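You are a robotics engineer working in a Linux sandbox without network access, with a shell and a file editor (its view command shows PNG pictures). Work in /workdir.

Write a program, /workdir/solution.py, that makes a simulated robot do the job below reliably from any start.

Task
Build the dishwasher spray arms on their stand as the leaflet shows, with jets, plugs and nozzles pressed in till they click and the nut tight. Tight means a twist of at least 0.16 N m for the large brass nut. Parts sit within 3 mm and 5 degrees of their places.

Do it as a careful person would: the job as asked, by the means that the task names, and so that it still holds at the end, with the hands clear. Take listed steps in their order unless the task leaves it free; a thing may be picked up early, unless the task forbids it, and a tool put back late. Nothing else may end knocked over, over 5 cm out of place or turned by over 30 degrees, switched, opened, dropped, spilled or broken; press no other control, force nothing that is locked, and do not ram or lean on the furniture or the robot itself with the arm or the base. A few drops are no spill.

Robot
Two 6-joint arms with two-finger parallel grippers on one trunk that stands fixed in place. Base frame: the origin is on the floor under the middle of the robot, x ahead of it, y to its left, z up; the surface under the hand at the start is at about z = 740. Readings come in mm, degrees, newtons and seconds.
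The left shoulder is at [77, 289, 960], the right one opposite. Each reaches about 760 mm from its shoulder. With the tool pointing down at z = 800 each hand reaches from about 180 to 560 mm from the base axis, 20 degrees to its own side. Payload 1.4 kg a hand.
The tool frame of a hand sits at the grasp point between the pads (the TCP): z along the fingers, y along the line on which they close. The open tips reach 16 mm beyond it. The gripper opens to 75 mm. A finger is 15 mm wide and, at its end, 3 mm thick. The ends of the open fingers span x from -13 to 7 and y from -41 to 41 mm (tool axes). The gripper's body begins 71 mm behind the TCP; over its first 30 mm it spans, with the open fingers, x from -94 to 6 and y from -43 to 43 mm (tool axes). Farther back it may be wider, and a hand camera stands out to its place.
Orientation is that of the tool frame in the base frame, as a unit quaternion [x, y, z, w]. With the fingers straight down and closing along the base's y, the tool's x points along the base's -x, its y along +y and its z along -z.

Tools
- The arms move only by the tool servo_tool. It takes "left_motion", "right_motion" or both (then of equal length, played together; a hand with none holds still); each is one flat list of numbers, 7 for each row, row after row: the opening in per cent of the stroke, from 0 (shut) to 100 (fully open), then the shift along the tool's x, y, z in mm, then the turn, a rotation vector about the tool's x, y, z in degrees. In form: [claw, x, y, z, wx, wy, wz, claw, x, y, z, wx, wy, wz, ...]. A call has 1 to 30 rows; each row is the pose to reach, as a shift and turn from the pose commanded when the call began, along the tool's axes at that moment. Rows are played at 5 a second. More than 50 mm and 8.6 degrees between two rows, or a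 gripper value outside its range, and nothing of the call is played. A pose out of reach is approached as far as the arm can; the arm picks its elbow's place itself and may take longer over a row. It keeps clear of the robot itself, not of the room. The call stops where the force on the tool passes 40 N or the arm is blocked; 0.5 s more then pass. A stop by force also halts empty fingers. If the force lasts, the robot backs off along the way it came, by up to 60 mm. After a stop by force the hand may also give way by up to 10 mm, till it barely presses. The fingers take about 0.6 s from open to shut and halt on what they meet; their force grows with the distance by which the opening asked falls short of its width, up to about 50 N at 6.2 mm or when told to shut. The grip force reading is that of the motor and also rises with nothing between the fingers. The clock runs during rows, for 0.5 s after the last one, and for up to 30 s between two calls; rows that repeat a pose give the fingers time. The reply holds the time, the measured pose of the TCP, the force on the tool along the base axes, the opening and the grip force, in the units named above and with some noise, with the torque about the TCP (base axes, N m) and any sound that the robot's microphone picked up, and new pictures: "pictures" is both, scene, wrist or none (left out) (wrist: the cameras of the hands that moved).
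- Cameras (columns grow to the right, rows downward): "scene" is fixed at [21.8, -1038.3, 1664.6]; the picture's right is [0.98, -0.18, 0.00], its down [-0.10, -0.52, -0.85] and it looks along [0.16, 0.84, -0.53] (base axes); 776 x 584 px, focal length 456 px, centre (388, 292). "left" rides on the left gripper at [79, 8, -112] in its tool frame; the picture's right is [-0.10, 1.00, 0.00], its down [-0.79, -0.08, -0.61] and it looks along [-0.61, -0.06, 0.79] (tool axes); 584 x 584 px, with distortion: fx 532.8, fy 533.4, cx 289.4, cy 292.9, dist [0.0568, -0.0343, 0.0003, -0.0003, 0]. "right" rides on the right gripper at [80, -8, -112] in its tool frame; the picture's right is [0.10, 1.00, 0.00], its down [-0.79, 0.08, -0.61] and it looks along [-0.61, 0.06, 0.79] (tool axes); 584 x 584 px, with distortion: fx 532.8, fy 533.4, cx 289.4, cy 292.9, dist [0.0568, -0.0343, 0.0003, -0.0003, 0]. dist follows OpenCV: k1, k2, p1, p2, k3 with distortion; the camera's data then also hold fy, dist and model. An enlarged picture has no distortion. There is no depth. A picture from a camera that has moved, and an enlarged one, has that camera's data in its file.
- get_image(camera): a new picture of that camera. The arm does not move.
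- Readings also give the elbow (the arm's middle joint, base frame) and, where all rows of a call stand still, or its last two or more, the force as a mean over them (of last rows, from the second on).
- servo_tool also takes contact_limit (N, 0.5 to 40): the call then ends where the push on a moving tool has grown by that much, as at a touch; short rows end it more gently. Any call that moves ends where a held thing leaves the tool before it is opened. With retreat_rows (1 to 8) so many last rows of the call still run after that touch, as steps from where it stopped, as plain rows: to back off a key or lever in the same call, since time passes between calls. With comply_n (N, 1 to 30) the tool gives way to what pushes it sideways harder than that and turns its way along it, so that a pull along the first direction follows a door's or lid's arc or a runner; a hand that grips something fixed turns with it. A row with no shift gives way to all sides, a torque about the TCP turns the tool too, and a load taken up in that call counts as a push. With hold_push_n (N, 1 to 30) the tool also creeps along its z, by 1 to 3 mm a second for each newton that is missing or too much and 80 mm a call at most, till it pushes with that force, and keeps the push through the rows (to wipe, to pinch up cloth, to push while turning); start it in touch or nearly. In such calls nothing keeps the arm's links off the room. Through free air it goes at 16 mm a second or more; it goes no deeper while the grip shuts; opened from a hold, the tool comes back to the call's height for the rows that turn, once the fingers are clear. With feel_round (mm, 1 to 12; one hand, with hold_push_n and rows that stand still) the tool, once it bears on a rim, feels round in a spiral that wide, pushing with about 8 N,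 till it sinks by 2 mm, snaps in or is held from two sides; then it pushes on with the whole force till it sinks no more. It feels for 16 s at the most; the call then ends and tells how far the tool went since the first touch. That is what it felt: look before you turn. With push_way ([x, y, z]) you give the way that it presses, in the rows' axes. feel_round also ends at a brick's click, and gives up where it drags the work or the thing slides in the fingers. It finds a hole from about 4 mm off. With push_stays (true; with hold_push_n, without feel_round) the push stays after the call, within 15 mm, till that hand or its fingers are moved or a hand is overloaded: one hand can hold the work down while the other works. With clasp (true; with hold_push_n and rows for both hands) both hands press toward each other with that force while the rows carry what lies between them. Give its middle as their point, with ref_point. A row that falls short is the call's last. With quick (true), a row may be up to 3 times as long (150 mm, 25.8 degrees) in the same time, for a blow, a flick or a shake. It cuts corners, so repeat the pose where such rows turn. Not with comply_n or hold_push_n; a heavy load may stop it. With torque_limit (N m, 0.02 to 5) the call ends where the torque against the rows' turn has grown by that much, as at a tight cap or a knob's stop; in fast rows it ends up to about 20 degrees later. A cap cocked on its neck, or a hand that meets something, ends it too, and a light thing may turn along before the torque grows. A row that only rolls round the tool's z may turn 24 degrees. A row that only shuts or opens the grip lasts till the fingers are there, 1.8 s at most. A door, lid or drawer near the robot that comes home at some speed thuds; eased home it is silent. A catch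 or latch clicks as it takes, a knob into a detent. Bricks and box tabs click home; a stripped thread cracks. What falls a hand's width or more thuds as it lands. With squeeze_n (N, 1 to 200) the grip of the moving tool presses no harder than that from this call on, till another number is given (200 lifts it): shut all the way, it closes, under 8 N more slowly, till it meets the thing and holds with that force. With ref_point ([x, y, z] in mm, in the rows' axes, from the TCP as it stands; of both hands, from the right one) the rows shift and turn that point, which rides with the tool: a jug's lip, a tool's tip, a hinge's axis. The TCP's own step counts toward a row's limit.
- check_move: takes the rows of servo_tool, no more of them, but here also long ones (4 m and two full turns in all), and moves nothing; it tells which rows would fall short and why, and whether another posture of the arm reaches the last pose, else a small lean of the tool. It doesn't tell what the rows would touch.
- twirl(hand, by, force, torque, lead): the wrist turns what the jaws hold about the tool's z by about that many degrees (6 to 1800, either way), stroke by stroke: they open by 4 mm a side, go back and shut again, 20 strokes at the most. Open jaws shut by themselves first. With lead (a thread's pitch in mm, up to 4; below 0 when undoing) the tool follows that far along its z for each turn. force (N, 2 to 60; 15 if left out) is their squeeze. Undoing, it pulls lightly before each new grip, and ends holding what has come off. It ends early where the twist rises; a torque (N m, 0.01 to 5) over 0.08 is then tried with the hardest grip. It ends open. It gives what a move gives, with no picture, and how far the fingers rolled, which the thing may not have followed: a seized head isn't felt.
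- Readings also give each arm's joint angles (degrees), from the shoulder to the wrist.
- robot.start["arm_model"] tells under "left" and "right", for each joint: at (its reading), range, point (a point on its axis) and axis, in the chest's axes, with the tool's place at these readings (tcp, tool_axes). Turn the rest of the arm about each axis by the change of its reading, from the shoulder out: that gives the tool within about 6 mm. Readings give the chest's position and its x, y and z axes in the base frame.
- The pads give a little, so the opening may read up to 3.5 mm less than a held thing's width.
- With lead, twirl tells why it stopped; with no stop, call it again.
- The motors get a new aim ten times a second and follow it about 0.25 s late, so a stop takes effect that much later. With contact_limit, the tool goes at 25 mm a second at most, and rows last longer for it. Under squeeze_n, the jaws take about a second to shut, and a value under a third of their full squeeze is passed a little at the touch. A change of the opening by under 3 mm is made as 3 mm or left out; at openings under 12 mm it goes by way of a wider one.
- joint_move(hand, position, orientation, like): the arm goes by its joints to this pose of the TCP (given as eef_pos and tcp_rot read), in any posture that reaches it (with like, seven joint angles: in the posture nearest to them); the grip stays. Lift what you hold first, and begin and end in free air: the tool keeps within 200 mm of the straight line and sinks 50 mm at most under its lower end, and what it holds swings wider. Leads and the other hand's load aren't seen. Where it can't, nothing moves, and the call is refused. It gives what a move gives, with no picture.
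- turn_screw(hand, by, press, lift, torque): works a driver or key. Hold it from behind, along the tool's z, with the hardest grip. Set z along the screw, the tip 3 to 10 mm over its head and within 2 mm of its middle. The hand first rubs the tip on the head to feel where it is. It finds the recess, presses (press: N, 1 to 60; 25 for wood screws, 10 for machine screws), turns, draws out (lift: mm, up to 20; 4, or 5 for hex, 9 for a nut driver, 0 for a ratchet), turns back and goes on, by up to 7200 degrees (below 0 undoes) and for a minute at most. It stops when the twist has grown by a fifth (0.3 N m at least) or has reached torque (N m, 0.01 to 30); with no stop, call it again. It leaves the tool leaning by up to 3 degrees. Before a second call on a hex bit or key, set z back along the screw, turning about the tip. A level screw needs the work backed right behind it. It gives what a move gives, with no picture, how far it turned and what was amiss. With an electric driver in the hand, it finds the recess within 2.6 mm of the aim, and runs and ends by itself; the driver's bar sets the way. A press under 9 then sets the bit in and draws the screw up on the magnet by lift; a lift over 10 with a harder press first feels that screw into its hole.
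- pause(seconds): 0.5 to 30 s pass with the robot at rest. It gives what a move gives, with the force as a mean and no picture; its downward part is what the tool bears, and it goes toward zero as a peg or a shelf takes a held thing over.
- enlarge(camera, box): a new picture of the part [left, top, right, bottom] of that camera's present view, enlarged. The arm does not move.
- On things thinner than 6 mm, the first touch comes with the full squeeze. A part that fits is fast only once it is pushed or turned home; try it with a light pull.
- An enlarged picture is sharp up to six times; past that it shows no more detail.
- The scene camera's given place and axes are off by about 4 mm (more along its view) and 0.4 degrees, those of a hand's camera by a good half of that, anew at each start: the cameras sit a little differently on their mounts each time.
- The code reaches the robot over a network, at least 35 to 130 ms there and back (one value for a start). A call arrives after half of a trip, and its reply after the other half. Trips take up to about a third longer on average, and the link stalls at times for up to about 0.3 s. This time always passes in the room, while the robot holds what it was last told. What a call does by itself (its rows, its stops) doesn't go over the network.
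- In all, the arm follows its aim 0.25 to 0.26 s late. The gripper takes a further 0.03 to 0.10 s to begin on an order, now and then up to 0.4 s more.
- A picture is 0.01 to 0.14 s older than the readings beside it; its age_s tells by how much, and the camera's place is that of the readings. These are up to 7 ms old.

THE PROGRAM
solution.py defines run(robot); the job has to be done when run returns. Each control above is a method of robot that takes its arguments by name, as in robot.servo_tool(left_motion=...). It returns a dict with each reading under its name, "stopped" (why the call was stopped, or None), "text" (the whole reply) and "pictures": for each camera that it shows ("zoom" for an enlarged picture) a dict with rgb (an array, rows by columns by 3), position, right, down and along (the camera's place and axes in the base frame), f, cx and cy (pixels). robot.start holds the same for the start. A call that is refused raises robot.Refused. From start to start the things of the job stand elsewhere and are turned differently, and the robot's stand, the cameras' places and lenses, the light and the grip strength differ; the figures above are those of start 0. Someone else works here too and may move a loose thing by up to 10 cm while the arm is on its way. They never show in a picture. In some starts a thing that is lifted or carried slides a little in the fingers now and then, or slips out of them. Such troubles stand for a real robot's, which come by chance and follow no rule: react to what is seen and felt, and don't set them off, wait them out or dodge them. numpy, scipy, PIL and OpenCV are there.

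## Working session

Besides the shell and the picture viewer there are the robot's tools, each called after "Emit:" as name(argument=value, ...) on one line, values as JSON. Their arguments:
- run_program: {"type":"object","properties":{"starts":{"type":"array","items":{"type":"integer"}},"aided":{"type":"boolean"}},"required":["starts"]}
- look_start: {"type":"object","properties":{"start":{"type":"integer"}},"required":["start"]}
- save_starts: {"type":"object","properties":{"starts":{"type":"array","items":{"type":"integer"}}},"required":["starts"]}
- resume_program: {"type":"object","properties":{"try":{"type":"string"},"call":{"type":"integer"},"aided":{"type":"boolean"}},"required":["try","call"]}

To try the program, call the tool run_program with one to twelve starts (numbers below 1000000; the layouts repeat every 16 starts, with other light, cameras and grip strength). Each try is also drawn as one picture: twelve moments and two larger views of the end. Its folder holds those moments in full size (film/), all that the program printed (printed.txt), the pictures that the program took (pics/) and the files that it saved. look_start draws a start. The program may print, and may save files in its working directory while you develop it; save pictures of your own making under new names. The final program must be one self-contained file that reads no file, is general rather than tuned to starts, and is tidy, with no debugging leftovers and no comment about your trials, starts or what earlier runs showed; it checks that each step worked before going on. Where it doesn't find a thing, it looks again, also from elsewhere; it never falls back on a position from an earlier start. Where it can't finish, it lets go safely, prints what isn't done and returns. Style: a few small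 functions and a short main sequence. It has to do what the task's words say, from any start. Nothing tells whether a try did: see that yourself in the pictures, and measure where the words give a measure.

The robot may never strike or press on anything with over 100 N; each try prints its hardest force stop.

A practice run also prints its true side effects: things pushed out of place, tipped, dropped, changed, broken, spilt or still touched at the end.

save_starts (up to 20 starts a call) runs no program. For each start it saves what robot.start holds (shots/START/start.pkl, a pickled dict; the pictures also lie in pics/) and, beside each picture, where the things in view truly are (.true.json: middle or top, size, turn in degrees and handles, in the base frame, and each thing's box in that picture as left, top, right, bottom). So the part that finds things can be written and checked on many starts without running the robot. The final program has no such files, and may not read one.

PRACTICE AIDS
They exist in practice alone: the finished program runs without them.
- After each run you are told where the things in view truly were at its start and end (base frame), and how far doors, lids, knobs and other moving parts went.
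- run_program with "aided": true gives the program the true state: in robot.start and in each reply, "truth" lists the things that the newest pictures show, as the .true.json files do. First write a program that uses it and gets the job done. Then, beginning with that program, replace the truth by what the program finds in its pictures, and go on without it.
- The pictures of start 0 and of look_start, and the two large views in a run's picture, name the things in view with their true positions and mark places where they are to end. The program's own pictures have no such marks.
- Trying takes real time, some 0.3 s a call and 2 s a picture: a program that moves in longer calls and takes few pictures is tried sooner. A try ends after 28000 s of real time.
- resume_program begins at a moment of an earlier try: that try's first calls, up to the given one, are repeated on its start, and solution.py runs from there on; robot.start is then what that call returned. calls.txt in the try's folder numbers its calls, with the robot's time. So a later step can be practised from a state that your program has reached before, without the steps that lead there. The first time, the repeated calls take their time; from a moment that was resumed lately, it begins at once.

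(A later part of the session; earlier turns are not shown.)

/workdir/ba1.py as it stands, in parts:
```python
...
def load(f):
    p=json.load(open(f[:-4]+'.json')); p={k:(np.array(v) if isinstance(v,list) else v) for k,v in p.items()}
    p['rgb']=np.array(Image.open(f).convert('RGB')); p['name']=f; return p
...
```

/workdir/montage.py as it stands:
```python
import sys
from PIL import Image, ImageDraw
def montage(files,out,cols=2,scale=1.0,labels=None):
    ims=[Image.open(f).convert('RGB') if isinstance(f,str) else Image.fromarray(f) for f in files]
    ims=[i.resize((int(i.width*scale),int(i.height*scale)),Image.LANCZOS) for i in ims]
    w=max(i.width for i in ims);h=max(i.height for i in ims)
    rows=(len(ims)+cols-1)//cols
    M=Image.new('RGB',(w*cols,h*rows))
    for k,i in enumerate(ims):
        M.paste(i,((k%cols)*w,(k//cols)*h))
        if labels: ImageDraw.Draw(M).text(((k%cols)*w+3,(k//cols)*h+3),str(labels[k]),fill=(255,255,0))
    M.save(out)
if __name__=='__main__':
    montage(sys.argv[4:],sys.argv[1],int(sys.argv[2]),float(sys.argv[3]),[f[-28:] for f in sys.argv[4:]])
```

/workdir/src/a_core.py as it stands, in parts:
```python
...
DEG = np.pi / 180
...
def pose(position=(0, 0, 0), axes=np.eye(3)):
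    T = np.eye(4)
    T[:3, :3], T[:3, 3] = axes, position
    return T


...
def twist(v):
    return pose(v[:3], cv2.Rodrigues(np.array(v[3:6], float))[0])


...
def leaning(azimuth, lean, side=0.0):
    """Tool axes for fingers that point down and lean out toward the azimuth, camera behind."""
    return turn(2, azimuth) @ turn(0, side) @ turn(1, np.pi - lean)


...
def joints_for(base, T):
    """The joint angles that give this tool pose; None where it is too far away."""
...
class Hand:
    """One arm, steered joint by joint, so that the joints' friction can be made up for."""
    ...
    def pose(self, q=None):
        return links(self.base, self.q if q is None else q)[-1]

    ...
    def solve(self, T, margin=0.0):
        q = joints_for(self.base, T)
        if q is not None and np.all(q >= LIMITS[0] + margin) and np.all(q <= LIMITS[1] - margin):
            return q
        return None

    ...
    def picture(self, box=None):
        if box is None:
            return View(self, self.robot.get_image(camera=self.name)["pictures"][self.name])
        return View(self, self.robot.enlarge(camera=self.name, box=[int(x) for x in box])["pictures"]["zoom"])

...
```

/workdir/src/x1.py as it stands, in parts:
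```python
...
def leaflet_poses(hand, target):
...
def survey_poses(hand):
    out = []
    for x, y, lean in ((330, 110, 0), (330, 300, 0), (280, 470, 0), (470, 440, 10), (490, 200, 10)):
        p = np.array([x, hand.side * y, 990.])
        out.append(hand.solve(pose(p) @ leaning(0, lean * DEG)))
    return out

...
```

```bash
cd /workdir; cat src/b_view.py src/z_dev.py src/x1.py
```

```text
# ---------------------------------------------------------------- pictures

FINGER = np.array([(x, y, z) for x, z, thick in ((7, 11.5, 2.6), (-3, 11.5, 2.6), (7, -15, 7), (-30, -15, 7))
                   for y in (0, thick)])
FINGER_ROOT = np.array([(x, y, z) for x, z, thick in ((7, -15, 7), (-30, -15, 7), (7, -60, 24), (-75, -60, 24))
                        for y in (0, thick)])
PALM = np.array([(x, y, z) for x in (8, -94) for y in (-90, 90) for z in (-57, -75)])


class View:
    """A picture of a hand's camera, without distortion, and the pose that it was taken from."""

    def __init__(self, hand, picture):
        self.hand, self.opening = hand, hand.opening
        self.rgb = np.ascontiguousarray(picture["rgb"])
        self.focal = np.array([picture["f"], picture.get("fy", picture["f"])])
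        self.centre = np.array([picture["cx"], picture["cy"]]) - 0.5
        if "dist" in picture:
            K = np.vstack([np.column_stack([np.diag(self.focal), self.centre]), UP])
            self.rgb = cv2.undistort(self.rgb, K, np.array(picture["dist"], float))
        read = joints_for(hand.base, camera_pose(picture) @ inverse(hand.given_mount))
        self.read = hand.read if read is None else read
        self.locate()
        self.free = np.ones(self.rgb.shape[:2], np.uint8)
        for part, side in itertools.product((FINGER, FINGER_ROOT, PALM), (-1, 1)):
            self.fill(self.free, carry(self.tool, (part + (0, self.opening / 2, 0)) * (1, side, 1)), 0)

    def locate(self):
        self.tool = self.hand.pose(self.read + self.hand.offsets)
        self.camera = self.tool @ self.hand.mount
        self.eye = self.camera[:3, 3]

    def pixels(self, points):
        local = (points - self.eye) @ self.camera[:3, :3]
        return local[..., :2] / np.maximum(local[..., 2:], 1) * self.focal + self.centre

    def rays(self, pixels):
        xy = (np.asarray(pixels, float) - self.centre) / self.focal
        return unit(np.concatenate([xy, np.ones_like(xy[..., :1])], -1) @ self.camera[:3, :3].T)

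    def on_plane(self, pixels, height, normal=UP):
        rays = self.rays(pixels)
        return self.eye + rays * ((height - self.eye @ normal) / (rays @ normal))[..., None]

    def scale(self, point):
        """Pixels to the millimetre at this point."""
        return self.focal[0] / max((point - self.eye) @ self.camera[:3, 2], 1)

    def fill(self, image, points, value):
        hull = cv2.convexHull((np.clip(self.pixels(points), -9000, 9000) * 8).astype(np.int32))
        cv2.fillConvexPoly(image, hull, value, shift=3)

    def shows(self, points):
        return sample(self.free, self.pixels(points), cv2.INTER_NEAREST) > 0


def sample(image, pixels, mode=cv2.INTER_LINEAR):
    """The image's values at an array of pixel positions; zero outside the image."""
    shape = pixels.shape[:-1]
    grid = np.float32(pixels).reshape(-1, shape[-1] if shape else 1, 2)
    return cv2.remap(image, grid, None, mode).reshape(shape + image.shape[2:])


# ---------------------------------------------------------------- calibration

def fingertips(views):
    """Where the two open fingertips show, from pictures with different backgrounds."""
    grey = np.median([view.rgb.mean(2) for view in views], axis=0).astype(np.float32)
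    view, steps, tips = views[0], np.arange(-30, 30, 0.25), []
    corners = np.array([TIP + (0, side * (view.opening / 2 + 0.9), 0) for side in (-1, 1)])
    for guess in view.pixels(carry(view.tool, corners)):
        window = sample(grey, guess + np.dstack(np.meshgrid(steps, steps)))
        dark = window < (np.median(window[:60]) + np.percentile(window[-30:], 10)) / 2
        labels = cv2.connectedComponents(dark.astype(np.uint8))[1]
        rows, columns = np.nonzero(labels == np.bincount(labels[-1], dark[-1]).argmax())
        tips.append(guess + (steps[columns[rows < rows.min() + 12]].mean(), steps[rows.min()]))
    return corners, (np.array(tips) - view.centre) / view.focal


def shared_features(views):
    """For pairs of pictures, the pixels at which they show the same spots of one flat thing."""
    sift, pairs = cv2.SIFT_create(1200), []
    found = [sift.detectAndCompute(view.rgb, cv2.erode(view.free, np.ones((15, 15)))) for view in views]
    for i, j in itertools.combinations(range(len(views)), 2):
        if min(len(found[i][0]), len(found[j][0])) < 30:
            continue
        matches = [a for a, b in cv2.BFMatcher().knnMatch(found[i][1], found[j][1], 2) if a.distance < 0.75 * b.distance]
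        if len(matches) >= 25:
            a = np.array([found[i][0][m.queryIdx].pt for m in matches]) - 0.25
            b = np.array([found[j][0][m.trainIdx].pt for m in matches]) - 0.25
            good = np.nonzero(cv2.findHomography(a, b, cv2.RANSAC, 1.2)[1].ravel())[0]
            if len(good) >= 25:
                good = good[::len(good) // 25]
                pairs.append((views[i], a[good], views[j], b[good]))
    return pairs


def calibrate(hands, views):
    """Fits the joints' offsets and the cameras' mounts to pictures of the leaflet.

    Gives the leaflet's plane (normal, distance) and the spots that were seen on it.
    """
    tips = [fingertips([view for view in views if view.hand is hand]) for hand in hands]
    pairs = shared_features(views)
    spread = np.array([0.5, 0.7, 0.7, 2.5, 2.5, 2.5, 3 / DEG, 3 / DEG, 3 / DEG, 0.3, 0.3, 0.3]) * DEG
    if any(sum(hand in (a.hand, b.hand) for a, _, b, _ in pairs) < 4 for hand in hands):
        raise Trouble("the leaflet was not seen well enough")

    def plane(x):
        normal = (turn(2, x[1] * 0.1) @ turn(1, 0.5 + x[0] * 0.1))[:3, 0]
        return normal @ (760, 100, 850) + x[2] * 50, normal

    def errors(x):
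        out = [x[3:] * 0.7]
        for hand, values, (corners, seen) in zip(hands, x[3:].reshape(-1, 12) * spread, tips):
            hand.offsets, hand.mount = values[:6], hand.given_mount @ twist(values[6:])
            local = carry(inverse(hand.mount), corners)
            out.append((local[:, :2] / local[:, 2:] - seen).ravel() * 1500)
        for view in views:
            view.locate()
        return np.concatenate(out + [0.12 * (b.pixels(a.on_plane(at_a, *plane(x))) - at_b).ravel()
                                     for a, at_a, b, at_b in pairs])

    x = least_squares(errors, np.zeros(3 + 12 * len(hands)), loss="soft_l1", f_scale=5, max_nfev=25).x
    errors(x)
    pairs = [(a, at_a, b, at_b) for a, at_a, b, at_b in pairs
             if np.median(norm(b.pixels(a.on_plane(at_a, *plane(x))) - at_b)) < 12]
    x = least_squares(errors, x, loss="soft_l1", max_nfev=25).x
    e = errors(x)
    note("calibrated", len(pairs), "rms", np.sqrt(np.mean(e[32:] ** 2)) / 0.12, "tips", e[24:32] / 3, *[np.r_[h.offsets / DEG, (inverse(h.given_mount) @ h.mount)[:3, 3]] for h in hands])
    return plane(x), np.vstack([a.on_plane(at_a, *plane(x)) for a, at_a, _, _ in pairs])


# ---------------------------------------------------------------- development only
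import os, re, time, signal, pickle
np.set_printoptions(precision=2, suppress=True, linewidth=220)
LOG = []
_T0 = time.time()
_state = {}
def note(*a):
    with open('notes.txt', 'a') as f:
        print('[%d %.0fs]' % (len(LOG), time.time() - _T0), *[np.round(x, 2) if isinstance(x, (float, np.floating)) else x for x in a], file=f)
def startno():
    m = re.search(r'start(\d+)', os.getcwd()); return int(m.group(1)) if m else -1
class Rec:
    def __init__(s, robot, limit):
        s.r = robot; s.start = robot.start; s.Refused = robot.Refused
        def boom(*a): raise KeyboardInterrupt('watchdog')
        signal.signal(signal.SIGALRM, boom); signal.alarm(limit)
    def __getattr__(s, n):
        def f(**k):
            o = getattr(s.r, n)(**k)
            LOG.append((n, k, {a: b for a, b in o.items() if a != 'pictures'}))
            if o.get('stopped'): note('STOP', o['stopped'])
            for line in o['text'].split('\n'):
                if n == 'servo_tool' and not re.match(r'time_s|left_|right_|chest|head pan|left joints|right joints', line): note('TEXT', line)
            return o
        return f
    def save(s):
        pickle.dump(LOG, open('log.pkl', 'wb'))
def keep(view, tag=''):
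    os.makedirs('views', exist_ok=True)
    k = _state['n'] = _state.get('n', 0) + 1
    cv2.imwrite('views/%03d.png' % k, view.rgb[..., ::-1])
    pickle.dump(dict({a: b for a, b in view.__dict__.items() if a in ('opening', 'focal', 'centre', 'read', 'tool', 'camera', 'eye')}, tag=tag, name=view.hand.name, call=len(LOG)), open('views/%03d.pkl' % k, 'wb'))
    return view
def loadview(f):
    v = View.__new__(View); v.__dict__.update(pickle.load(open(f[:-4] + '.pkl', 'rb'))); v.rgb = cv2.imread(f[:-4] + '.png')[..., ::-1].copy()
    v.free = np.ones(v.rgb.shape[:2], np.uint8)
    for part, side in itertools.product((FINGER, FINGER_ROOT, PALM), (-1, 1)):
        v.fill(v.free, carry(v.tool, (part + (0, v.opening / 2, 0)) * (1, side, 1)), 0)
    return v
def looking(hand, eye, target, roll):
    """The joint angles for a camera at `eye` that has the target just beyond the fingertips."""
    camera = frame(eye, np.subtract(target, eye), np.cross(UP, np.subtract(target, eye))) @ turn(2, roll) @ turn(0, -0.17)
    return hand.solve(camera @ inverse(hand.mount), 2 * DEG)

def leaflet_poses(hand, target):
    out = []
    for x, y, z, roll in ((300, 60, 1120, 0), (330, 260, 1100, 75), (420, 160, 1030, -40), (330, -20, 1020, -80), (430, 10, 1120, 45), (360, 330, 1000, 0), (260, 160, 1060, 100), (400, 230, 1150, -90)):
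        for shrink in (1, 0.8, 0.6, 0.3):
            q = looking(hand, (x, hand.side * y, z), target, roll * hand.side * shrink * DEG)
            if q is not None and hand.pose(q)[2, 3] > 915:
                out.append(q); break
    return sorted(out, key=lambda q: q[5])

def survey_poses(hand):
    out = []
    for x, y, lean in ((330, 110, 0), (330, 300, 0), (280, 470, 0), (470, 440, 10), (490, 200, 10)):
        p = np.array([x, hand.side * y, 990.])
        out.append(hand.solve(pose(p) @ leaning(0, lean * DEG)))
    return out

def run(robot):
    rb = Rec(robot, 700)
    try:
        hands = [Hand(rb, n) for n in ('left', 'right')]
        park = {h: h.solve(pose((250, 440 * h.side, 1000)) @ leaning(0.5 * h.side, 0)) for h in hands}
        hands[1].follow(hands[1].sweep(park[hands[1]]))
        views = []; others = []
        for h in hands:
            for q in leaflet_poses(h, (760, 110, 860)):
                h.follow(h.sweep(q)); views.append(h.picture())
            h.gap = 0
            for q in survey_poses(h):
                h.follow(h.sweep(q)); others.append(h.picture())
            h.follow(h.sweep(park[h]))
        t = time.time()
        plane, spots = calibrate(hands, views)
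        note(time.time() - t, plane, spots.min(0), spots.max(0))
        for v in views: v.locate(); keep(v, 'leaf')
        for v in others: v.locate(); keep(v, 'survey')
        things = {}
        for n, k, o in LOG:
            for t in o.get('truth', []): things[t['name'], tuple(t['centre'])] = t
        pickle.dump(list(things.values()), open('things.pkl', 'wb'))
        pickle.dump([(h.offsets, h.mount) for h in hands], open('cal.pkl', 'wb'))
        rng = np.random.default_rng(startno())
        for h in hands:
            h.gap = 36
            mine = [t for t in things.values() if ('board' not in t['name'] and 'leaflet' not in t['name'] and 'cloth' not in t['name']) and (('jet' in t['name'] or 'plug' in t['name'] or ' arm' in t['name']) == (h.side > 0))]
            for t in mine:
                c = np.array(t['centre']); big = max(t['size']); az = bearing(c - h.base)
                for k in range(2):
                    if k and big < 100 and rng.random() < .5: continue
                    for attempt in range(200):
                        R = leaning(az + rng.uniform(-1.5, 1.5) * k, rng.uniform(-10, 10 + attempt / 4) * DEG)
                        T = placed(R, np.array([-22, 0, 70]) * (1 if big < 100 else 2.6) + (25 if big > 100 else 8, 0, 0), c)
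                        q = h.solve(T, 2 * DEG)
                        if q is not None and (big > 100 or norm((T[:2, 3] - [x['centre'] for x in things.values() if 'stand' in x['name']][0][:2])) > 130): break
                    else: continue
                    up = h.q.copy(); up[1] -= 12 * DEG; via = q.copy(); via[1] -= 12 * DEG
                    h.follow(h.sweep(up)[:-3] + h.sweep(via, up)[:-3] + h.sweep(q, via))
                    if big < 100:
                        n0 = len(LOG); p = TIP - 3
                        e0 = h.where(p) - carry(T, p)
                        left = h.settle(T, p, 0.5, h.arc(p))
                        note('settle', e0, left, len(LOG) - n0)
                    keep(h.close_up(c + np.array(list(itertools.product((-1, 1), repeat=3))) * (big / 2 + 6)), t)
            up = h.q.copy(); up[1] -= 15 * DEG
            h.follow(h.sweep(up)[:-3] + h.sweep(park[h], up))
            note(h.friction)
    finally:
        rb.save()
```

```bash
cd /workdir; python - <<'E'
import re
s=open('src/b_view.py').read()
s=s.replace("((7, 11.5, 2.6), (-3, 11.5, 2.6), (7, -15, 7), (-30, -15, 7))","((7, 12, 3.5), (-3, 12, 3.5), (7, -15, 9), (-30, -15, 9))")
s=s.replace("((7, -15, 7), (-30, -15, 7), (7, -60, 24), (-75, -60, 24))","((7, -15, 9), (-30, -15, 9), (7, -60, 27), (-75, -60, 27))")
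s=s.replace("for z in (-57, -75)])","for z in (-62, -75)])")
s=s.replace("""            self.rgb = cv2.undistort(self.rgb, K, np.array(picture["dist"], float))
""","""            maps = cv2.initUndistortRectifyMap(K, np.array(picture["dist"], float), None, K, self.rgb.shape[1::-1], 5)
            self.rgb = cv2.remap(self.rgb, *maps, cv2.INTER_LINEAR, borderMode=cv2.BORDER_REPLICATE)
""")
open('src/b_view.py','w').write(s)
s=open('src/x1.py').read()
s=s.replace("((330, 110, 0), (330, 300, 0), (280, 470, 0), (470, 440, 10), (490, 200, 10))","((330, 110, 0), (330, 300, 0), (280, 470, 0), (470, 440, 25), (490, 200, 25))")
s=s.replace("        out.append(hand.solve(pose(p) @ leaning(0, lean * DEG)))\n    return out","        out.append(hand.solve(pose(p) @ leaning(0, lean * DEG)))\n    return [q for q in out if q is not None]")
open('src/x1.py','w').write(s)
E
cat src/a_core.py src/b_view.py src/z_dev.py src/x1.py > solution.py
python - <<'E'
import pickle, numpy as np
import solution as S
from solution import *
class R: pass
r=R(); r.start=pickle.load(open('shots/0/start.pkl','rb'))
print(r.start.keys())
for n in ('left','right'):
    h=Hand(r,n)
    print(h.base,h.read/DEG, h.given_mount)
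    print([np.round(q/DEG) for q in survey_poses(h)])
    print(h.solve(pose((250, 440 * h.side, 1000)) @ leaning(0.5 * h.side, 0))/DEG)
    for q in leaflet_poses(h,(760,110,860)): print(np.round(q/DEG), h.pose(q)[:3,3])
E
```

```text
dict_keys(['stopped', 'text', 'time_s', 'left_eef_pos', 'left_tcp_rot', 'left_wrist_force', 'left_moment', 'left_opening', 'left_gripper_force', 'left_joint angles', 'left_elbow', 'right_eef_pos', 'right_tcp_rot', 'right_wrist_force', 'right_moment', 'right_opening', 'right_gripper_force', 'right_joint angles', 'right_elbow', 'chest position', 'chest axes', 'pictures', 'arm_model'])
[ 60. 300. 960.] [-33.38  19.84  -5.59  75.08  -0.19 -33.  ] [[  -0.1    -0.79   -0.61   79.54]
 [   1.     -0.08   -0.06    7.41]
 [   0.     -0.61    0.79 -112.44]
 [   0.      0.      0.      1.  ]]
[array([-31.,  21., -13.,  82.,   0., -31.]), array([ 0.,  9.,  2., 78.,  0.,  0.]), array([33.,  9.,  2., 78., -0., 33.]), array([ 20.,  23., -15.,  58.,  -8.,  18.]), array([-14.,  25., -17.,  58.,   6., -13.])]
[35.17  1.73  8.3  79.97 -0.    6.52]
[ -37.    6.   47.  -29.   22. -106.] [449.09  34.33 976.53]
[  8.  16.   1.  35. -47. -72.] [ 508.41  212.54 1066.54]
[-36.  23. -31.  73.  21. -43.] [ 427.12   74.33 1068.44]
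[ -8.  25.  -4.  28. -18. -42.] [548.82 152.96 981.23]
[  2.   6.  17.  26. -21.  17.] [479.38 264.92 976.84]
[-55.  10.  33.   8.  71.  54.] [ 383.76  130.   1007.03]
[-34.  -4.  28.  18.  39.  57.] [ 440.9   203.33 1040.72]
[  60. -300.  960.] [27.74  9.98  6.97 72.39  1.22 27.01] [[   0.1    -0.79   -0.61   78.96]
 [   1.      0.08    0.06   -7.43]
 [   0.     -0.61    0.79 -111.97]
 [   0.      0.      0.      1.  ]]
[array([ 31.,  21., -13.,  82.,  -0.,  31.]), array([ 0.,  9.,  2., 78.,  0.,  0.]), array([-33.,   9.,   2.,  78.,   0., -33.]), array([-20.,  23., -15.,  58.,   8., -18.]), array([ 14.,  25., -17.,  58.,  -6.,  13.])]
[-35.17   1.73   8.3   79.97   0.    -6.52]
[ 62.   1.  50. -26. -59. -81.] [ 363.95  -84.31 1012.12]
[ 37. -17.  41.   6. -24. -70.] [ 415.44 -164.32 1051.29]
[ -1.   4.  18.  31.  34. -31.] [ 451.94 -229.14  985.79]
[ 12.  34. -19.  39.  35.  20.] [530.09 -87.07 992.71]
[ 40.  25. -34.  66. -11.  22.] [ 420.52  -15.65 1071.66]
[ -3.  31. -23.  59.  61.  46.] [ 497.29 -162.11 1081.07]
[ 32.  17.  33. -28.   9.  93.] [459.65  29.55 976.1 ]
```

View /workdir/start0/pics/000_scene.png

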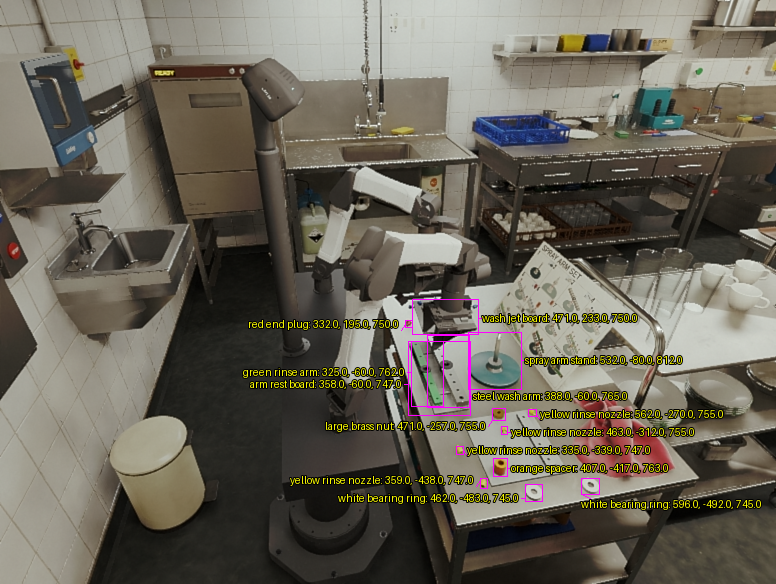

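Emit:
run_program(starts=[0,3], aided=true)

```text
start 0: the program crashed; ended at 270 s after 174 calls; force stops 0; side effects: none; picture: runs/007_start0/film.png
truly, at the start (base frame, mm): spray arm stand middle [532.0, -80.0, 812.0], turned 69.0 degrees; white bearing ring middle [462.0, -483.0, 745.0], turned -6.0 degrees; steel wash arm middle [388.0, -60.0, 765.0], turned -90.0 degrees; orange spacer middle [407.0, -417.0, 763.0], turned 139.0 degrees; green rinse arm middle [325.0, -60.0, 762.0], turned -90.0 degrees; white bearing ring middle [596.0, -492.0, 745.0], turned -46.0 degrees; blue wash jet middle [502.0, 267.0, 756.0], turned -151.0 degrees; red end plug middle [433.0, 153.0, 758.0], turned -26.0 degrees; red end plug middle [332.0, 195.0, 750.0], turned 69.0 degrees; yellow rinse nozzle middle [335.0, -339.0, 747.0], turned 101.0 degrees; yellow rinse nozzle middle [359.0, -438.0, 747.0], turned 58.0 degrees; yellow rinse nozzle middle [562.0, -270.0, 755.0], turned -163.0 degrees; yellow rinse nozzle middle [463.0, -312.0, 755.0], turned 164.0 degrees; large brass nut middle [471.0, -257.0, 755.0], turned 147.0 degrees; arm rest board middle [358.0, -60.0, 747.0], turned -90.0 degrees; wash jet board middle [471.0, 233.0, 750.0], turned -93.0 degrees
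truly, at the end (base frame, mm): spray arm stand middle [532.0, -80.0, 812.0], turned 69.0 degrees; white bearing ring middle [462.0, -483.0, 745.0], turned -6.0 degrees; steel wash arm middle [388.0, -60.0, 765.0], turned -90.0 degrees; orange spacer middle [406.0, -416.0, 763.0], turned 139.0 degrees; green rinse arm middle [325.0, -60.0, 762.0], turned -90.0 degrees; white bearing ring middle [596.0, -492.0, 745.0], turned -46.0 degrees; blue wash jet middle [600.0, 256.0, 748.0], turned 111.0 degrees; red end plug middle [433.0, 153.0, 758.0], turned -26.0 degrees; red end plug middle [332.0, 195.0, 750.0], turned 69.0 degrees; yellow rinse nozzle middle [335.0, -339.0, 747.0], turned 101.0 degrees; yellow rinse nozzle middle [359.0, -438.0, 747.0], turned 58.0 degrees; yellow rinse nozzle middle [562.0, -270.0, 755.0], turned -163.0 degrees; yellow rinse nozzle middle [463.0, -312.0, 755.0], turned 163.0 degrees; large brass nut middle [471.0, -257.0, 755.0], turned 147.0 degrees; rinse nozzle board middle [469.0, -350.0, 750.0], turned -90.0 degrees; wine red napkin middle [743.0, -356.0, 757.0], its own corners [[700.0, -250.0, 741.0], [833.0, -303.0, 749.0], [785.0, -470.0, 741.0], [631.0, -415.0, 741.0]], 38% lying open
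truly, parts that move: brown carton left bottom flap turns from 90 (shut) to 0 (open) degrees: 0 at the start, 0 to 0 on the way, 0 at the end
Traceback (most recent call last):
  File "solution.py", line 549, in run
    left = h.settle(T, p, 0.5, h.arc(p))
  File "solution.py", line 279, in settle
    self.play([before + np.where(ways == 0, resting, np.clip(lead, -bound, bound))])
    ~~~~~~~~~^^^^^^^^^^^^^^^^^^^^^^^^^^^^^^^^^^^^^^^^^^^^^^^^^^^^^^^^^^^^^^^^^^^^^^^
  File "solution.py", line 207, in play
    raise Trouble(f"the {self.name} arm was stopped: {reply['stopped']}")
<run_path>.Trouble: the right arm was stopped: stopped in row 1 (right hand): the arm was blocked; the commanded pose is now the measured one

start 3: the program crashed; ended at 296 s after 208 calls; force stops 0; side effects: none; picture: runs/007_start3/film.png
truly, at the start (base frame, mm): spray arm stand middle [590.0, 118.0, 812.0], turned -79.0 degrees; white bearing ring middle [518.0, -59.0, 753.0], turned 151.0 degrees; steel wash arm middle [448.0, 128.0, 765.0], turned -93.0 degrees; orange spacer middle [451.0, -286.0, 753.0], turned 12.0 degrees; green rinse arm middle [385.0, 131.0, 762.0], turned -93.0 degrees; white bearing ring middle [372.0, -110.0, 745.0], turned -27.0 degrees; blue wash jet middle [501.0, 514.0, 756.0], turned 135.0 degrees; blue wash jet middle [416.0, 486.0, 748.0], turned 75.0 degrees; blue wash jet middle [567.0, 562.0, 748.0], turned -7.0 degrees; blue wash jet middle [494.0, 381.0, 756.0], turned 135.0 degrees; blue wash jet middle [392.0, 411.0, 748.0], turned -72.0 degrees; red end plug middle [460.0, 455.0, 761.0], turned -90.0 degrees; red end plug middle [565.0, 344.0, 759.0], turned 170.0 degrees; yellow rinse nozzle middle [372.0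, -201.0, 747.0], turned -109.0 degrees; yellow rinse nozzle middle [384.0, -168.0, 747.0], turned -132.0 degrees; yellow rinse nozzle middle [523.0, -125.0, 755.0], turned -110.0 degrees
truly, at the end (base frame, mm): spray arm stand middle [590.0, 118.0, 812.0], turned -79.0 degrees; white bearing ring middle [518.0, -59.0, 753.0], turned 151.0 degrees; steel wash arm middle [439.0, 129.0, 765.0], turned -98.0 degrees; orange spacer middle [451.0, -286.0, 753.0], turned 12.0 degrees; green rinse arm middle [385.0, 131.0, 762.0], turned -93.0 degrees; red end plug middle [565.0, 344.0, 759.0], turned 170.0 degrees; yellow rinse nozzle middle [372.0, -201.0, 747.0], turned -109.0 degrees; yellow rinse nozzle middle [384.0, -168.0, 747.0], turned -132.0 degrees; yellow rinse nozzle middle [523.0, -125.0, 755.0], turned -110.0 degrees; large brass nut middle [506.0, -191.0, 755.0], turned -146.0 degrees; arm rest board middle [418.0, 130.0, 747.0], turned -93.0 degrees; label feeder middle [526.0, 80.0, 555.0], turned -90.0 degrees; rinse nozzle board middle [517.0, -153.0, 750.0], turned -89.0 degrees; label board middle [510.0, 80.0, 514.0], turned -90.0 degrees; brown carton back wall middle [480.0, 300.0, 521.0], turned to 178.0 degrees (shut 90.0, open 0.0); sample board middle [520.0, -150.0, 514.0], turned -90.0 degrees
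truly, parts that move: brown carton back wall turns from 90 (shut) to 0 (open) degrees: 178 at the start, 178 to 178 on the way, 178 at the end; brown carton left wall turns from 90 (shut) to 0 (open) degrees: 2 at the start, 2 to 2 on the way, 2 at the end
Traceback (most recent call last):
  File "solution.py", line 535, in run
    c = np.array(t['centre']); big = max(t['size']); az = bearing(c - h.base)
                                         ~^^^^^^^^
KeyError: 'size'
```

```bash
cd /workdir; cat runs/007_start0/notes.txt; echo; cat runs/007_start3/notes.txt; ls runs/007_start0 runs/007_start0/views | head -120
```

```text
[52 114s] calibrated 91 rms 1.89 tips [ 0.13 -0.05 -0.14  0.13 -0.05 -0.04  0.24 -0.16] [-1.25  0.52  0.06 -0.94 -2.67 -2.05  0.54 -0.01  2.56] [-2.87  0.25  0.94  4.17  0.88 -1.83 -0.24  0.7   1.44]
[52 114s] 15.51 (np.float64(180.09690497452516), array([ 0.86, -0.  , -0.51])) [ 653.93 -197.92  742.37] [805.98 192.75 995.89]
[72 149s] settle [0.11 2.24 3.83] 0.41 7
[79 156s] settle [-2.68  0.84 -4.1 ] 0.22 5
[86 162s] settle [-1.74 -1.98  0.05] 0.4 5
[95 169s] settle [-5.68  3.02  0.17] 0.28 7
[99 174s] settle [-3.24  1.41  0.13] 0.44 2
[106 180s] settle [ 1.61 -0.3   6.95] 0.42 5
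[108 183s] settle [-0.37 -0.37 -0.88] 0.42 0
[112 188s] settle [-0.58  1.12 -2.71] 0.47 2
[116 194s] settle [-4.06 -1.17  0.43] 0.45 2
[118 197s] settle [-0.13 -0.27  0.7 ] 0.48 0
[125 204s] settle [-1.1   1.3   0.46] 0.23 5
[133 211s] settle [-0.66  0.06  0.07] 0.15 6
[139 215s] settle [-3.49 -0.82  0.06] 0.39 4
[142 218s] settle [-1.42  0.66  0.58] 0.36 1
[144 221s] [[1.13 1.02 0.99 0.99 1.13 0.96]
 [1.18 0.81 0.99 0.94 1.19 0.99]]
[154 227s] settle [ 8.07 -1.65 -0.33] 0.5 9
[160 233s] settle [-0.75  0.76 -0.05] 0.48 4
[165 238s] settle [-0.91  0.89 -0.45] 0.45 3
[171 242s] settle [-2.73  0.25 -1.34] 0.37 4
[174 246s] STOP stopped in row 1 (right hand): the arm was blocked; the commanded pose is now the measured one
[174 246s] TEXT stops so far: 1
[174 246s] TEXT stopped in row 1 (right hand): the arm was blocked; the commanded pose is now the measured one

[52 116s] calibrated 91 rms 1.62 tips [ 0.05  0.04 -0.02 -0.03 -0.05 -0.03  0.14 -0.03] [ 0.12  0.45  0.44  0.84  0.59  0.91 -1.31 -0.73 -1.32] [ 0.36 -0.05  1.6  -1.63 -0.39 -1.71  0.16 -0.17 -2.97]
[52 116s] 14.24 (np.float64(231.9920263671681), array([ 0.86,  0.03, -0.51])) [703.07  24.75 735.  ] [856.58 445.47 993.94]
[66 146s] settle [-1.76  0.61 -0.83] 0.39 1
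[70 150s] settle [-2.93 -1.54 -0.38] 0.47 2
[76 156s] settle [-2.2  -0.41 -1.2 ] 0.4 4
[88 166s] settle [1.45 0.98 6.54] 8.29 10
[94 172s] settle [-1.06 -2.34  0.66] 0.29 4
[99 176s] settle [-1.86 -0.87 -0.64] 0.49 3
[105 180s] settle [-1.35 -2.33  0.6 ] 0.29 4
[109 184s] settle [-0.4  -1.05  0.42] 0.5 2
[114 188s] settle [-3.04 -1.5  -2.25] 0.4 3
[120 194s] settle [ 3.04 -3.85  5.12] 0.3 4
[130 203s] settle [-2.5  -0.27 -1.54] 0.46 8
[132 206s] [[1.17 1.09 1.13 1.07 1.11 0.97]
 [1.   0.86 0.91 1.17 1.05 1.1 ]]
[135 210s] settle [-0.68  2.14  0.2 ] 0.37 2
[142 215s] settle [-3.64 -3.06 -7.46] 0.34 5
[150 221s] settle [-3.13 -0.61 -2.09] 0.44 6
[154 225s] settle [-0.24  0.91 -1.36] 0.38 2
[159 230s] settle [-2.49 -0.68 -1.67] 0.4 3
[169 236s] settle [-0.03 -1.67 -0.12] 0.4 8
[174 240s] settle [-0.25 -0.58  0.44] 0.19 3
[178 244s] settle [-1.31  0.29 -0.31] 0.37 2
[183 249s] settle [-2.48 -2.01 -1.87] 0.46 3
[187 253s] settle [ 0.53 -0.6   0.67] 0.41 2
[199 260s] settle [ 1.93 -0.56  5.67] 0.72 10
[203 264s] settle [-1.34 -0.77 -1.23] 0.35 2
runs/007_start0:
cal.pkl
calls.txt
film
film.png
log.pkl
notes.txt
pics
printed.txt
solution.py
things.pkl
views

runs/007_start0/views:
001.pkl
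001.png
002.pkl
002.png
003.pkl
003.png
004.pkl
004.png
005.pkl
005.png
006.pkl
006.png
007.pkl
007.png
008.pkl
008.png
009.pkl
009.png
010.pkl
010.png
011.pkl
011.png
012.pkl
012.png
013.pkl
013.png
014.pkl
014.png
015.pkl
015.png
016.pkl
016.png
017.pkl
017.png
018.pkl
018.png
019.pkl
019.png
020.pkl
020.png
021.pkl
021.png
022.pkl
022.png
023.pkl
023.png
024.pkl
024.png
025.pkl
025.png
026.pkl
026.png
027.pkl
027.png
028.pkl
028.png
029.pkl
029.png
030.pkl
030.png
031.pkl
031.png
032.pkl
032.png
033.pkl
033.png
034.pkl
034.png
035.pkl
035.png
036.pkl
036.png
037.pkl
037.png
038.pkl
038.png
039.pkl
039.png
040.pkl
040.png
041.pkl
041.png
042.pkl
042.png
043.pkl
043.png
044.pkl
044.png
045.pkl
045.png
046.pkl
046.png
047.pkl
047.png
048.pkl
048.png
```

View /workdir/runs/007_start0/film.png

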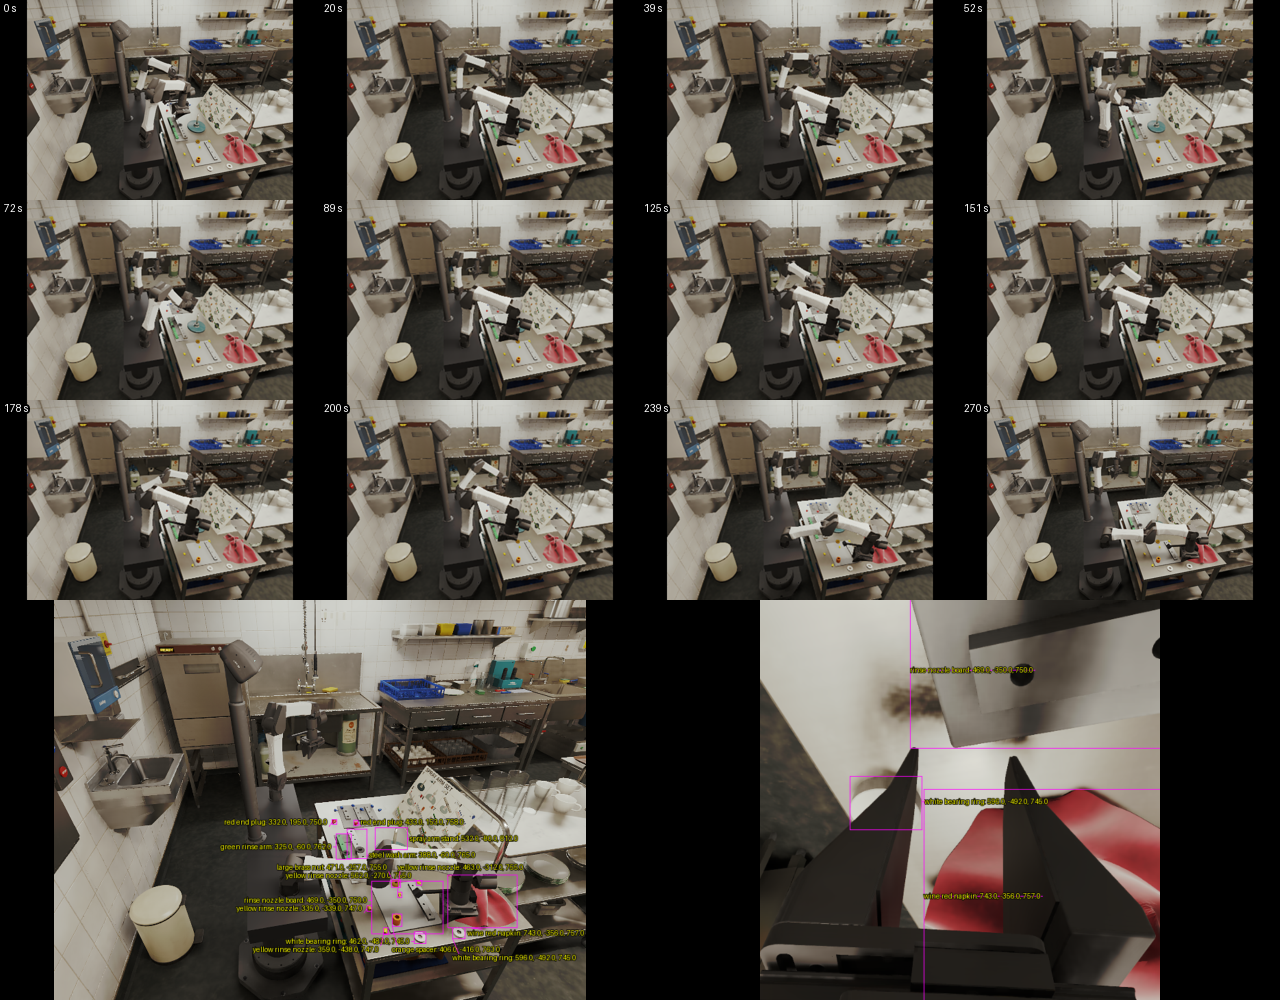

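```bash
cd /workdir; cat > lg.py <<'E'
import pickle,sys,numpy as np
np.set_printoptions(precision=1,suppress=True,linewidth=220)
L=pickle.load(open(sys.argv[1]+'/log.pkl','rb'))
a,b=int(sys.argv[2]),int(sys.argv[3])
for i,(n,k,o) in enumerate(L):
    if a<=i<b and 'time_s' in o:
        s=[x for x in ('left','right') if x+'_motion' in k or k.get('hand')==x]
        for x in s:
            if x+'_eef_pos' in o:
                print(i+1,n[:5],x[0],len(k.get(x+'_motion',[]))//7,'t%.0f'%o['time_s'],np.array(o[x+'_eef_pos']),np.array(o[x+'_joint angles'])[[0,1,3,4,5,6]],'F',np.array(o[x+'_wrist_force']),'M',o[x+'_moment'],'op',o[x+'_opening'],o[x+'_gripper_force'],o['stopped'] or '',{q:o[q] for q in o if not q.startswith(('left_','right_','chest','head')) and q not in('text','time_s','stopped','truth')} or '')
E
python lg.py runs/007_start0 160 175; python - <<'E'
import pickle
L=pickle.load(open('/workdir/runs/007_start3/log.pkl','rb'))
last={}
for i,(n,k,o) in enumerate(L):
    for t in o.get('truth',[]):
        if 'steel' in t['name']:
            if last.get('s')!=t['centre']: print(i,t)
            last['s']=t['centre']
E
python montage.py v/m.png 2 1 runs/007_start0/film/*11* runs/007_start0/film/*10*; ls runs/007_start0/film
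```

```text
162 servo r 20 t256 [ 426.4 -404.1  833.9] [-15.8  40.   84.2  56.1  90.5   1.6] F [ 0.2 -0.1  1.4] M [0.0, -0.11, -0.08] op 36.1 0.0  {"right joints allow a turn about the tool's z of": [120.0, -120.0]}
163 servo r 1 t257 [ 426.4 -404.4  834. ] [-15.8  40.   84.2  56.   90.4   1.2] F [-4.5  2.  -0.8] M [0.04, -0.01, -0.06] op 36.1 0.0  {"right joints allow a turn about the tool's z of": [120.0, -120.0]}
164 servo r 1 t258 [ 429.  -405.5  836. ] [-15.9  40.   83.7  56.1  90.4   1.1] F [-5.4  1.2 -0.6] M [0.0, -0.05, -0.08] op 36.1 0.0  {"right joints allow a turn about the tool's z of": [120.0, -120.0]}
165 servo r 1 t258 [ 426.7 -404.9  834.1] [-15.9  40.   84.1  56.   90.5   1.2] F [ 1.1 -0.4  1.7] M [0.03, -0.03, 0.01] op 36.1 0.2  {"right joints allow a turn about the tool's z of": [120.0, -120.0]}
167 servo r 12 t262 [ 413.  -409.7  834.4] [-15.1  28.7 101.7  40.6  89.3 -21.9] F [-1.9  0.7  2. ] M [-0.06, 0.11, -0.12] op 36.1 0.1  {"right joints allow a turn about the tool's z of": [150.0, -90.0]}
168 servo r 1 t263 [ 414.9 -410.   836.2] [-15.   28.5 101.6  40.4  89.3 -21.6] F [ 3.4 -1.6  0.1] M [-0.04, 0.09, 0.06] op 36.1 0.0  {"right joints allow a turn about the tool's z of": [140.0, -100.0]}
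169 servo r 1 t263 [ 416.5 -410.1  835.7] [-15.   28.5 101.6  39.9  89.4 -21.1] F [ 2.1 -1.1 -1.7] M [-0.02, 0.06, 0.03] op 36.1 0.1  {"right joints allow a turn about the tool's z of": [140.0, -100.0]}
170 servo r 1 t264 [ 416.  -410.2  835.8] [-15.1  28.5 101.6  40.1  89.4 -21. ] F [ 3.5 -1.2 -0.8] M [-0.05, -0.03, 0.01] op 36.1 0.0  {"right joints allow a turn about the tool's z of": [140.0, -100.0]}
171 servo r 1 t265 [ 415.8 -410.1  835.7] [-15.1  28.5 101.6  40.1  89.4 -21. ] F [ 3.3 -0.6  0.1] M [-0.06, -0.03, 0.03] op 36.1 0.1  {"right joints allow a turn about the tool's z of": [140.0, -100.0]}
173 servo r 15 t269 [ 608.8 -466.5  832. ] [-16.7  71.6  25.9  59.7  91.    1.9] F [-8.3  2.   2.8] M [0.09, -0.07, 0.11] op 36.1 0.1  {"right joints allow a turn about the tool's z of": [110.0, -120.0]}
174 servo r 1 t270 [ 574.1 -454.5  788.2] [-16.6  74.   30.   63.1  90.9   1.7] F [-2.1  0.8 -1.1] M [0.0, 0.07, 0.01] op 36.1 0.0 stopped in row 1 (right hand): the arm was blocked; the commanded pose is now the measured one {"right joints allow a turn about the tool's z of": [120.0, -120.0], 'stops so far': 1, 'stopped in row 1 (right hand)': 'the arm was blocked; the commanded pose is now the measured one'}
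0 {'name': 'steel wash arm', 'centre': [448.0, 128.0, 765.0], 'size': [300.0, 40.0, 22.0], 'yaw': -93.0, 'tilt': 0, 'foot_top_z': [754.0, 776.0]}
204 {'name': 'steel wash arm', 'centre': [446.0, 128.0, 765.0], 'size': [300.0, 40.0, 22.0], 'yaw': -94.0, 'tilt': 0, 'foot_top_z': [754.0, 776.0]}
206 {'name': 'steel wash arm', 'centre': [439.0, 129.0, 765.0], 'size': [300.0, 40.0, 22.0], 'yaw': -98.0, 'tilt': 0, 'foot_top_z': [754.0, 776.0]}
00_0s.png
01_20s.png
02_39s.png
03_52s.png
04_72s.png
05_89s.png
06_125s.png
07_151s.png
08_178s.png
09_200s.png
10_239s.png
11_270s.png
```

```bash
cd /workdir; cat > cmd.py <<'E'
import pickle,sys,numpy as np
exec(open('src/a_core.py').read())
np.set_printoptions(precision=1,suppress=True,linewidth=220)
L=pickle.load(open(sys.argv[1]+'/log.pkl','rb'))
a,b=int(sys.argv[2]),int(sys.argv[3])
st=pickle.load(open('shots/%d/start.pkl'%(int(sys.argv[1].split('start')[1].strip('/'))%16),'rb'))
def P(o,x): return pose(o[x+'_eef_pos'],Rotation.from_quat(o[x+'_tcp_rot']).as_matrix())
C={x:P(st,x) for x in('left','right')}
for i,(n,k,o) in enumerate(L):
    for x in ('left','right'):
        if x+'_motion' in k:
            r=np.array(k[x+'_motion'])[-6:]; r[3:]*=DEG
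            C[x]=C[x]@twist(r)
            base=np.array([60,300 if x=='left' else -300,960.])
            if a<=i<b:
                qc=joints_for(base,C[x]); qr=joints_for(base,P(o,x))
                print(i+1,x[0],len(k[x+'_motion'])//7,C[x][:3,3],P(o,x)[:3,3],None if qc is None else qc/DEG,None if qc is None else (qc-qr)/DEG, np.array(o[x+'_wrist_force']), o['stopped'] or '')
            if o['stopped']: C[x]=P(o,x)
E
python cmd.py runs/007_start0 166 175; echo; python cmd.py runs/007_start3 76 90; echo;  python cmd.py runs/007_start3 186 208
```

```text
167 r 12 [ 413.1 -404.4  824.1] [ 413.  -409.7  834.4] [-14.7  30.   12.3  39.5   1.9 -22.9] [ 0.4  1.3  0.6 -1.1  1.2 -1. ] [-1.9  0.7  2. ] 
168 r 1 [ 420.3 -408.2  842.8] [ 414.9 -410.   836.2] [-14.9  27.1  12.   39.3   1.1 -20.6] [ 0.1 -1.4  0.4 -1.1  0.5  0.9] [ 3.4 -1.6  0.1] 
169 r 1 [ 420.2 -408.   838.9] [ 416.5 -410.1  835.7] [-14.9  27.8  11.9  39.2   1.1 -20.3] [ 0.1 -0.7  0.3 -0.8  0.6  0.8] [ 2.1 -1.1 -1.7] 
170 r 1 [ 412.  -406.5  838.6] [ 416.  -410.2  835.8] [-14.9  27.9  11.9  41.1   1.  -20.8] [ 0.2 -0.6  0.2  1.1  0.3  0.3] [ 3.5 -1.2 -0.8] 
171 r 1 [ 411.5 -405.9  838.5] [ 415.8 -410.1  835.7] [-14.9  27.9  11.9  41.2   1.  -20.1] [ 0.2 -0.7  0.3  1.1  0.4  0.9] [ 3.3 -0.6  0.1] 
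173 r 15 [ 590.5 -466.8  806.5] [ 608.8 -466.5  832. ] [-17.1  74.2 -64.2  62.5  -1.9   2.6] [-0.4  3.  -1.   3.3 -0.9  0.6] [-8.3  2.   2.8] 
174 r 1 [ 597.5 -466.5  834.9] [ 574.1 -454.5  788.2] [-16.8  69.4 -60.6  60.4  -1.5   0.6] [-0.2 -4.4 -0.9 -2.5 -0.6 -1.1] [-2.1  0.8 -1.1] stopped in row 1 (right hand): the arm was blocked; the commanded pose is now the measured one

78 l 15 [539.2 549.5 807.8] [547.9 548.3 825.3] [ 27.5  71.6 -59.8  63.6   0.4  -1.6] [ 0.3  1.6  0.6  0.2  0.9 -0.6] [-4.  -2.4  0.9] 
79 l 1 [539.9 546.5 805.4] [547.  547.4 823.5] [ 27.3  71.9 -59.8  63.6  -0.   -1.7] [ 0.2  2.1 -0.2  0.6  0.5 -0.8] [-1.9 -1.   1.4] 
80 l 1 [542.6 548.8 806. ] [548.7 548.2 812.7] [ 27.3  72.5 -61.   63.6  -0.1  -0.1] [ 0.2 -0.5  2.4 -0.7  0.4  0.8] [5.6 2.4 0.7] 
81 l 1 [548.9 552.1 831.2] [543.7 546.  812.6] [ 27.3  70.1 -61.7  64.   -0.1   0.1] [ 0.1 -2.1  0.2 -0.7  0.5  0.7] [ 7.   3.3 -1.3] 
82 l 1 [554.  553.5 840. ] [551.5 549.3 826.1] [ 27.3  69.8 -62.9  64.   -0.1  -1.3] [ 0.2 -1.4 -0.2 -0.1  0.5 -0.6] [-2.7 -1.4 -0.7] 
83 l 1 [540.4 547.4 803.4] [541.5 544.9 811.2] [ 27.3  72.7 -60.9  64.   -0.1   0.4] [ 0.1  0.6  0.6 -1.   0.5  0.7] [4.7 2.9 0.6] 
84 l 1 [553.5 552.9 838.8] [566.1 557.2 858. ] [ 27.3  70.  -63.   64.2  -0.1  -1. ] [ 0.1 -0.7  5.1 -0.8  0.5 -0.6] [-5.3 -3.9  1.3] 
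85 l 1 [544.5 549.2 810.9] [545.7 547.  824.7] [ 27.3  72.8 -62.7  64.6  -0.2   0.4] [ 0.1 -0.2  3.6 -3.1  0.4  0.6] [ 0.1 -0.1 -0.1] 
86 l 1 [550.2 551.  822.6] [559.1 553.1 837.5] [ 27.3  73.7 -67.1  66.7  -0.2  -1. ] [ 0.1  0.4  2.3 -0.1  0.5 -0.6] [-5.2 -2.4  0.5] 
87 l 1 [548.7 551.3 836.2] [546.5 546.4 819.6] [ 27.2  71.3 -65.3  66.7  -0.2   0.7] [ 0.2 -2.7  1.8 -1.1  0.3  1.1] [6.1 3.1 0.3] 
88 l 1 [546.9 550.7 809.7] [555.5 551.6 825.1] [ 27.2  75.6 -68.2  67.2  -0.2   1.4] [0.1 1.  1.3 0.2 0.5 1. ] [-4.3 -2.2  1. ] 
90 l 17 [476.  371.2 815. ] [477.6 372.4 828.9] [10.1 42.1 -5.8 45.2 -0.6 -1.6] [-0.2  1.8  0.3 -1.   0.4 -0.7] [-2.6  0.8  2.1] 

187 r 1 [ 377.7 -180.6  817.6] [ 380.1 -183.1  822.3] [ 23.9  28.9  16.   43.4   3.6 -43.9] [ 0.2  0.5  0.3 -0.5  0.7 -0.2] [-0.3  0.3  1.8] 
189 r 16 [ 505.3 -137.3  822.7] [ 510.1 -131.8  837.1] [ 20.1  71.7 -62.3  81.6  -0.6   2.3] [-0.1  2.1 -0.5  0.9 -1.   0.7] [0.4 0.1 2.3] 
190 r 1 [ 505.5 -134.6  822.3] [ 508.3 -131.7  832.9] [ 20.1  71.3 -61.6  80.9  -0.1   3.1] [-0.1  1.1  0.5 -0.2 -0.5  1. ] [-10.5  -2.9  -0.5] 
191 r 1 [ 507.6 -133.2  823.3] [ 507.8 -131.2  831.6] [ 20.1  71.6 -62.4  80.9   0.    3.5] [-0.1  1.3 -0.6  0.  -0.4  0.7] [-9.1 -3.3  0. ] 
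192 r 1 [ 508.3 -134.   823.1] [ 511.6 -129.9  832.9] [ 20.1  71.7 -62.5  80.9   0.    1.9] [-0.1  0.7  1.2 -0.3 -0.4 -0.8] [-9.1 -3.5  0.2] 
193 r 1 [ 510.4 -133.3  843.8] [ 509.  -131.3  830. ] [ 20.1  68.5 -61.3  80.9   0.    1.7] [-0.1 -2.2  1.   0.  -0.4 -0.5] [ 0.8  0.9 -1.6] 
194 r 1 [ 509.7 -132.6  844.9] [ 505.6 -132.5  829.1] [ 20.1  68.2 -61.   80.9   0.    2.9] [-0.1 -2.2  0.4 -0.1 -0.4  0.6] [-1.8 -0.2 -2.9] 
195 r 1 [ 507.  -133.5  822. ] [ 505.9 -132.2  827.9] [ 20.1  71.7 -62.2  80.9   0.    3.1] [-0.1  1.5 -1.6  0.5 -0.5  0.7] [-6.7 -2.7 -0.2] 
196 r 1 [ 515.6 -130.6  851.2] [ 517.3 -128.3  842.1] [ 20.1  68.3 -62.7  80.9   0.    2.6] [-0.1 -2.   1.8 -0.1 -0.5  0.3] [ 0.9  1.4 -0.9] 
197 r 1 [ 504.8 -134.2  819.1] [ 507.6 -131.7  829.7] [ 20.1  71.8 -61.8  80.9   0.    3.2] [-0.1  1.6 -0.5  0.4 -0.4  0.8] [-2.9 -1.1 -0.1] 
198 r 1 [ 514.6 -130.5  848.9] [ 507.6 -131.2  830.3] [ 20.1  68.5 -62.6  80.9   0.    3.3] [-0.1 -1.9 -0.8  0.1 -0.4  0.5] [-1.2  0.4 -2.4] 
199 r 1 [ 513.5 -132.1  841.1] [ 507.4 -131.5  829.8] [ 20.1  69.5 -62.7  80.9   0.    1.8] [-0.1 -0.6 -1.6  0.5 -0.4 -0.8] [ 7.9  3.9 -0.1] 
201 r 12 [ 480.5 -200.4  814.1] [ 481.8 -197.7  826.6] [13.1 44.2 -9.3 46.5  0.3  1.1] [-0.1  1.6  0.3 -0.8 -0.3 -0.5] [-0.8 -1.   2.1] 
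202 r 1 [ 488.1 -196.9  826. ] [ 482.1 -197.6  826.9] [ 13.2  43.3 -10.6  46.7   0.3   2.6] [-0.1  0.7 -1.  -0.5 -0.1  0.7] [-5.2 -1.4 -0.2] 
203 r 1 [ 488.6 -196.5  826.6] [ 482.6 -196.9  827.2] [ 13.2  43.3 -10.7  46.8   0.3   2.9] [-0.1  0.6 -0.9 -0.5 -0.2  0.9] [-6.1 -1.5 -1.8] 
205 r 15 [466.3  33.6 721.5] [482.   44.2 756.2] [ 39.1  79.2 -55.4  56.3   0.3   1.7] [ 0.3  3.6  0.5  0.6 -0.4 -0.4] [-2.7 -3.2  8.7] 
207 r 15 [439.2  59.  706.9] [471.1  79.2 756. ] [ 44.   70.2 -33.3  39.4  -9.9  33.1] [0.6 4.1 2.2 2.  0.6 0.4] [ 0.5 -0.5 10.7] 
```

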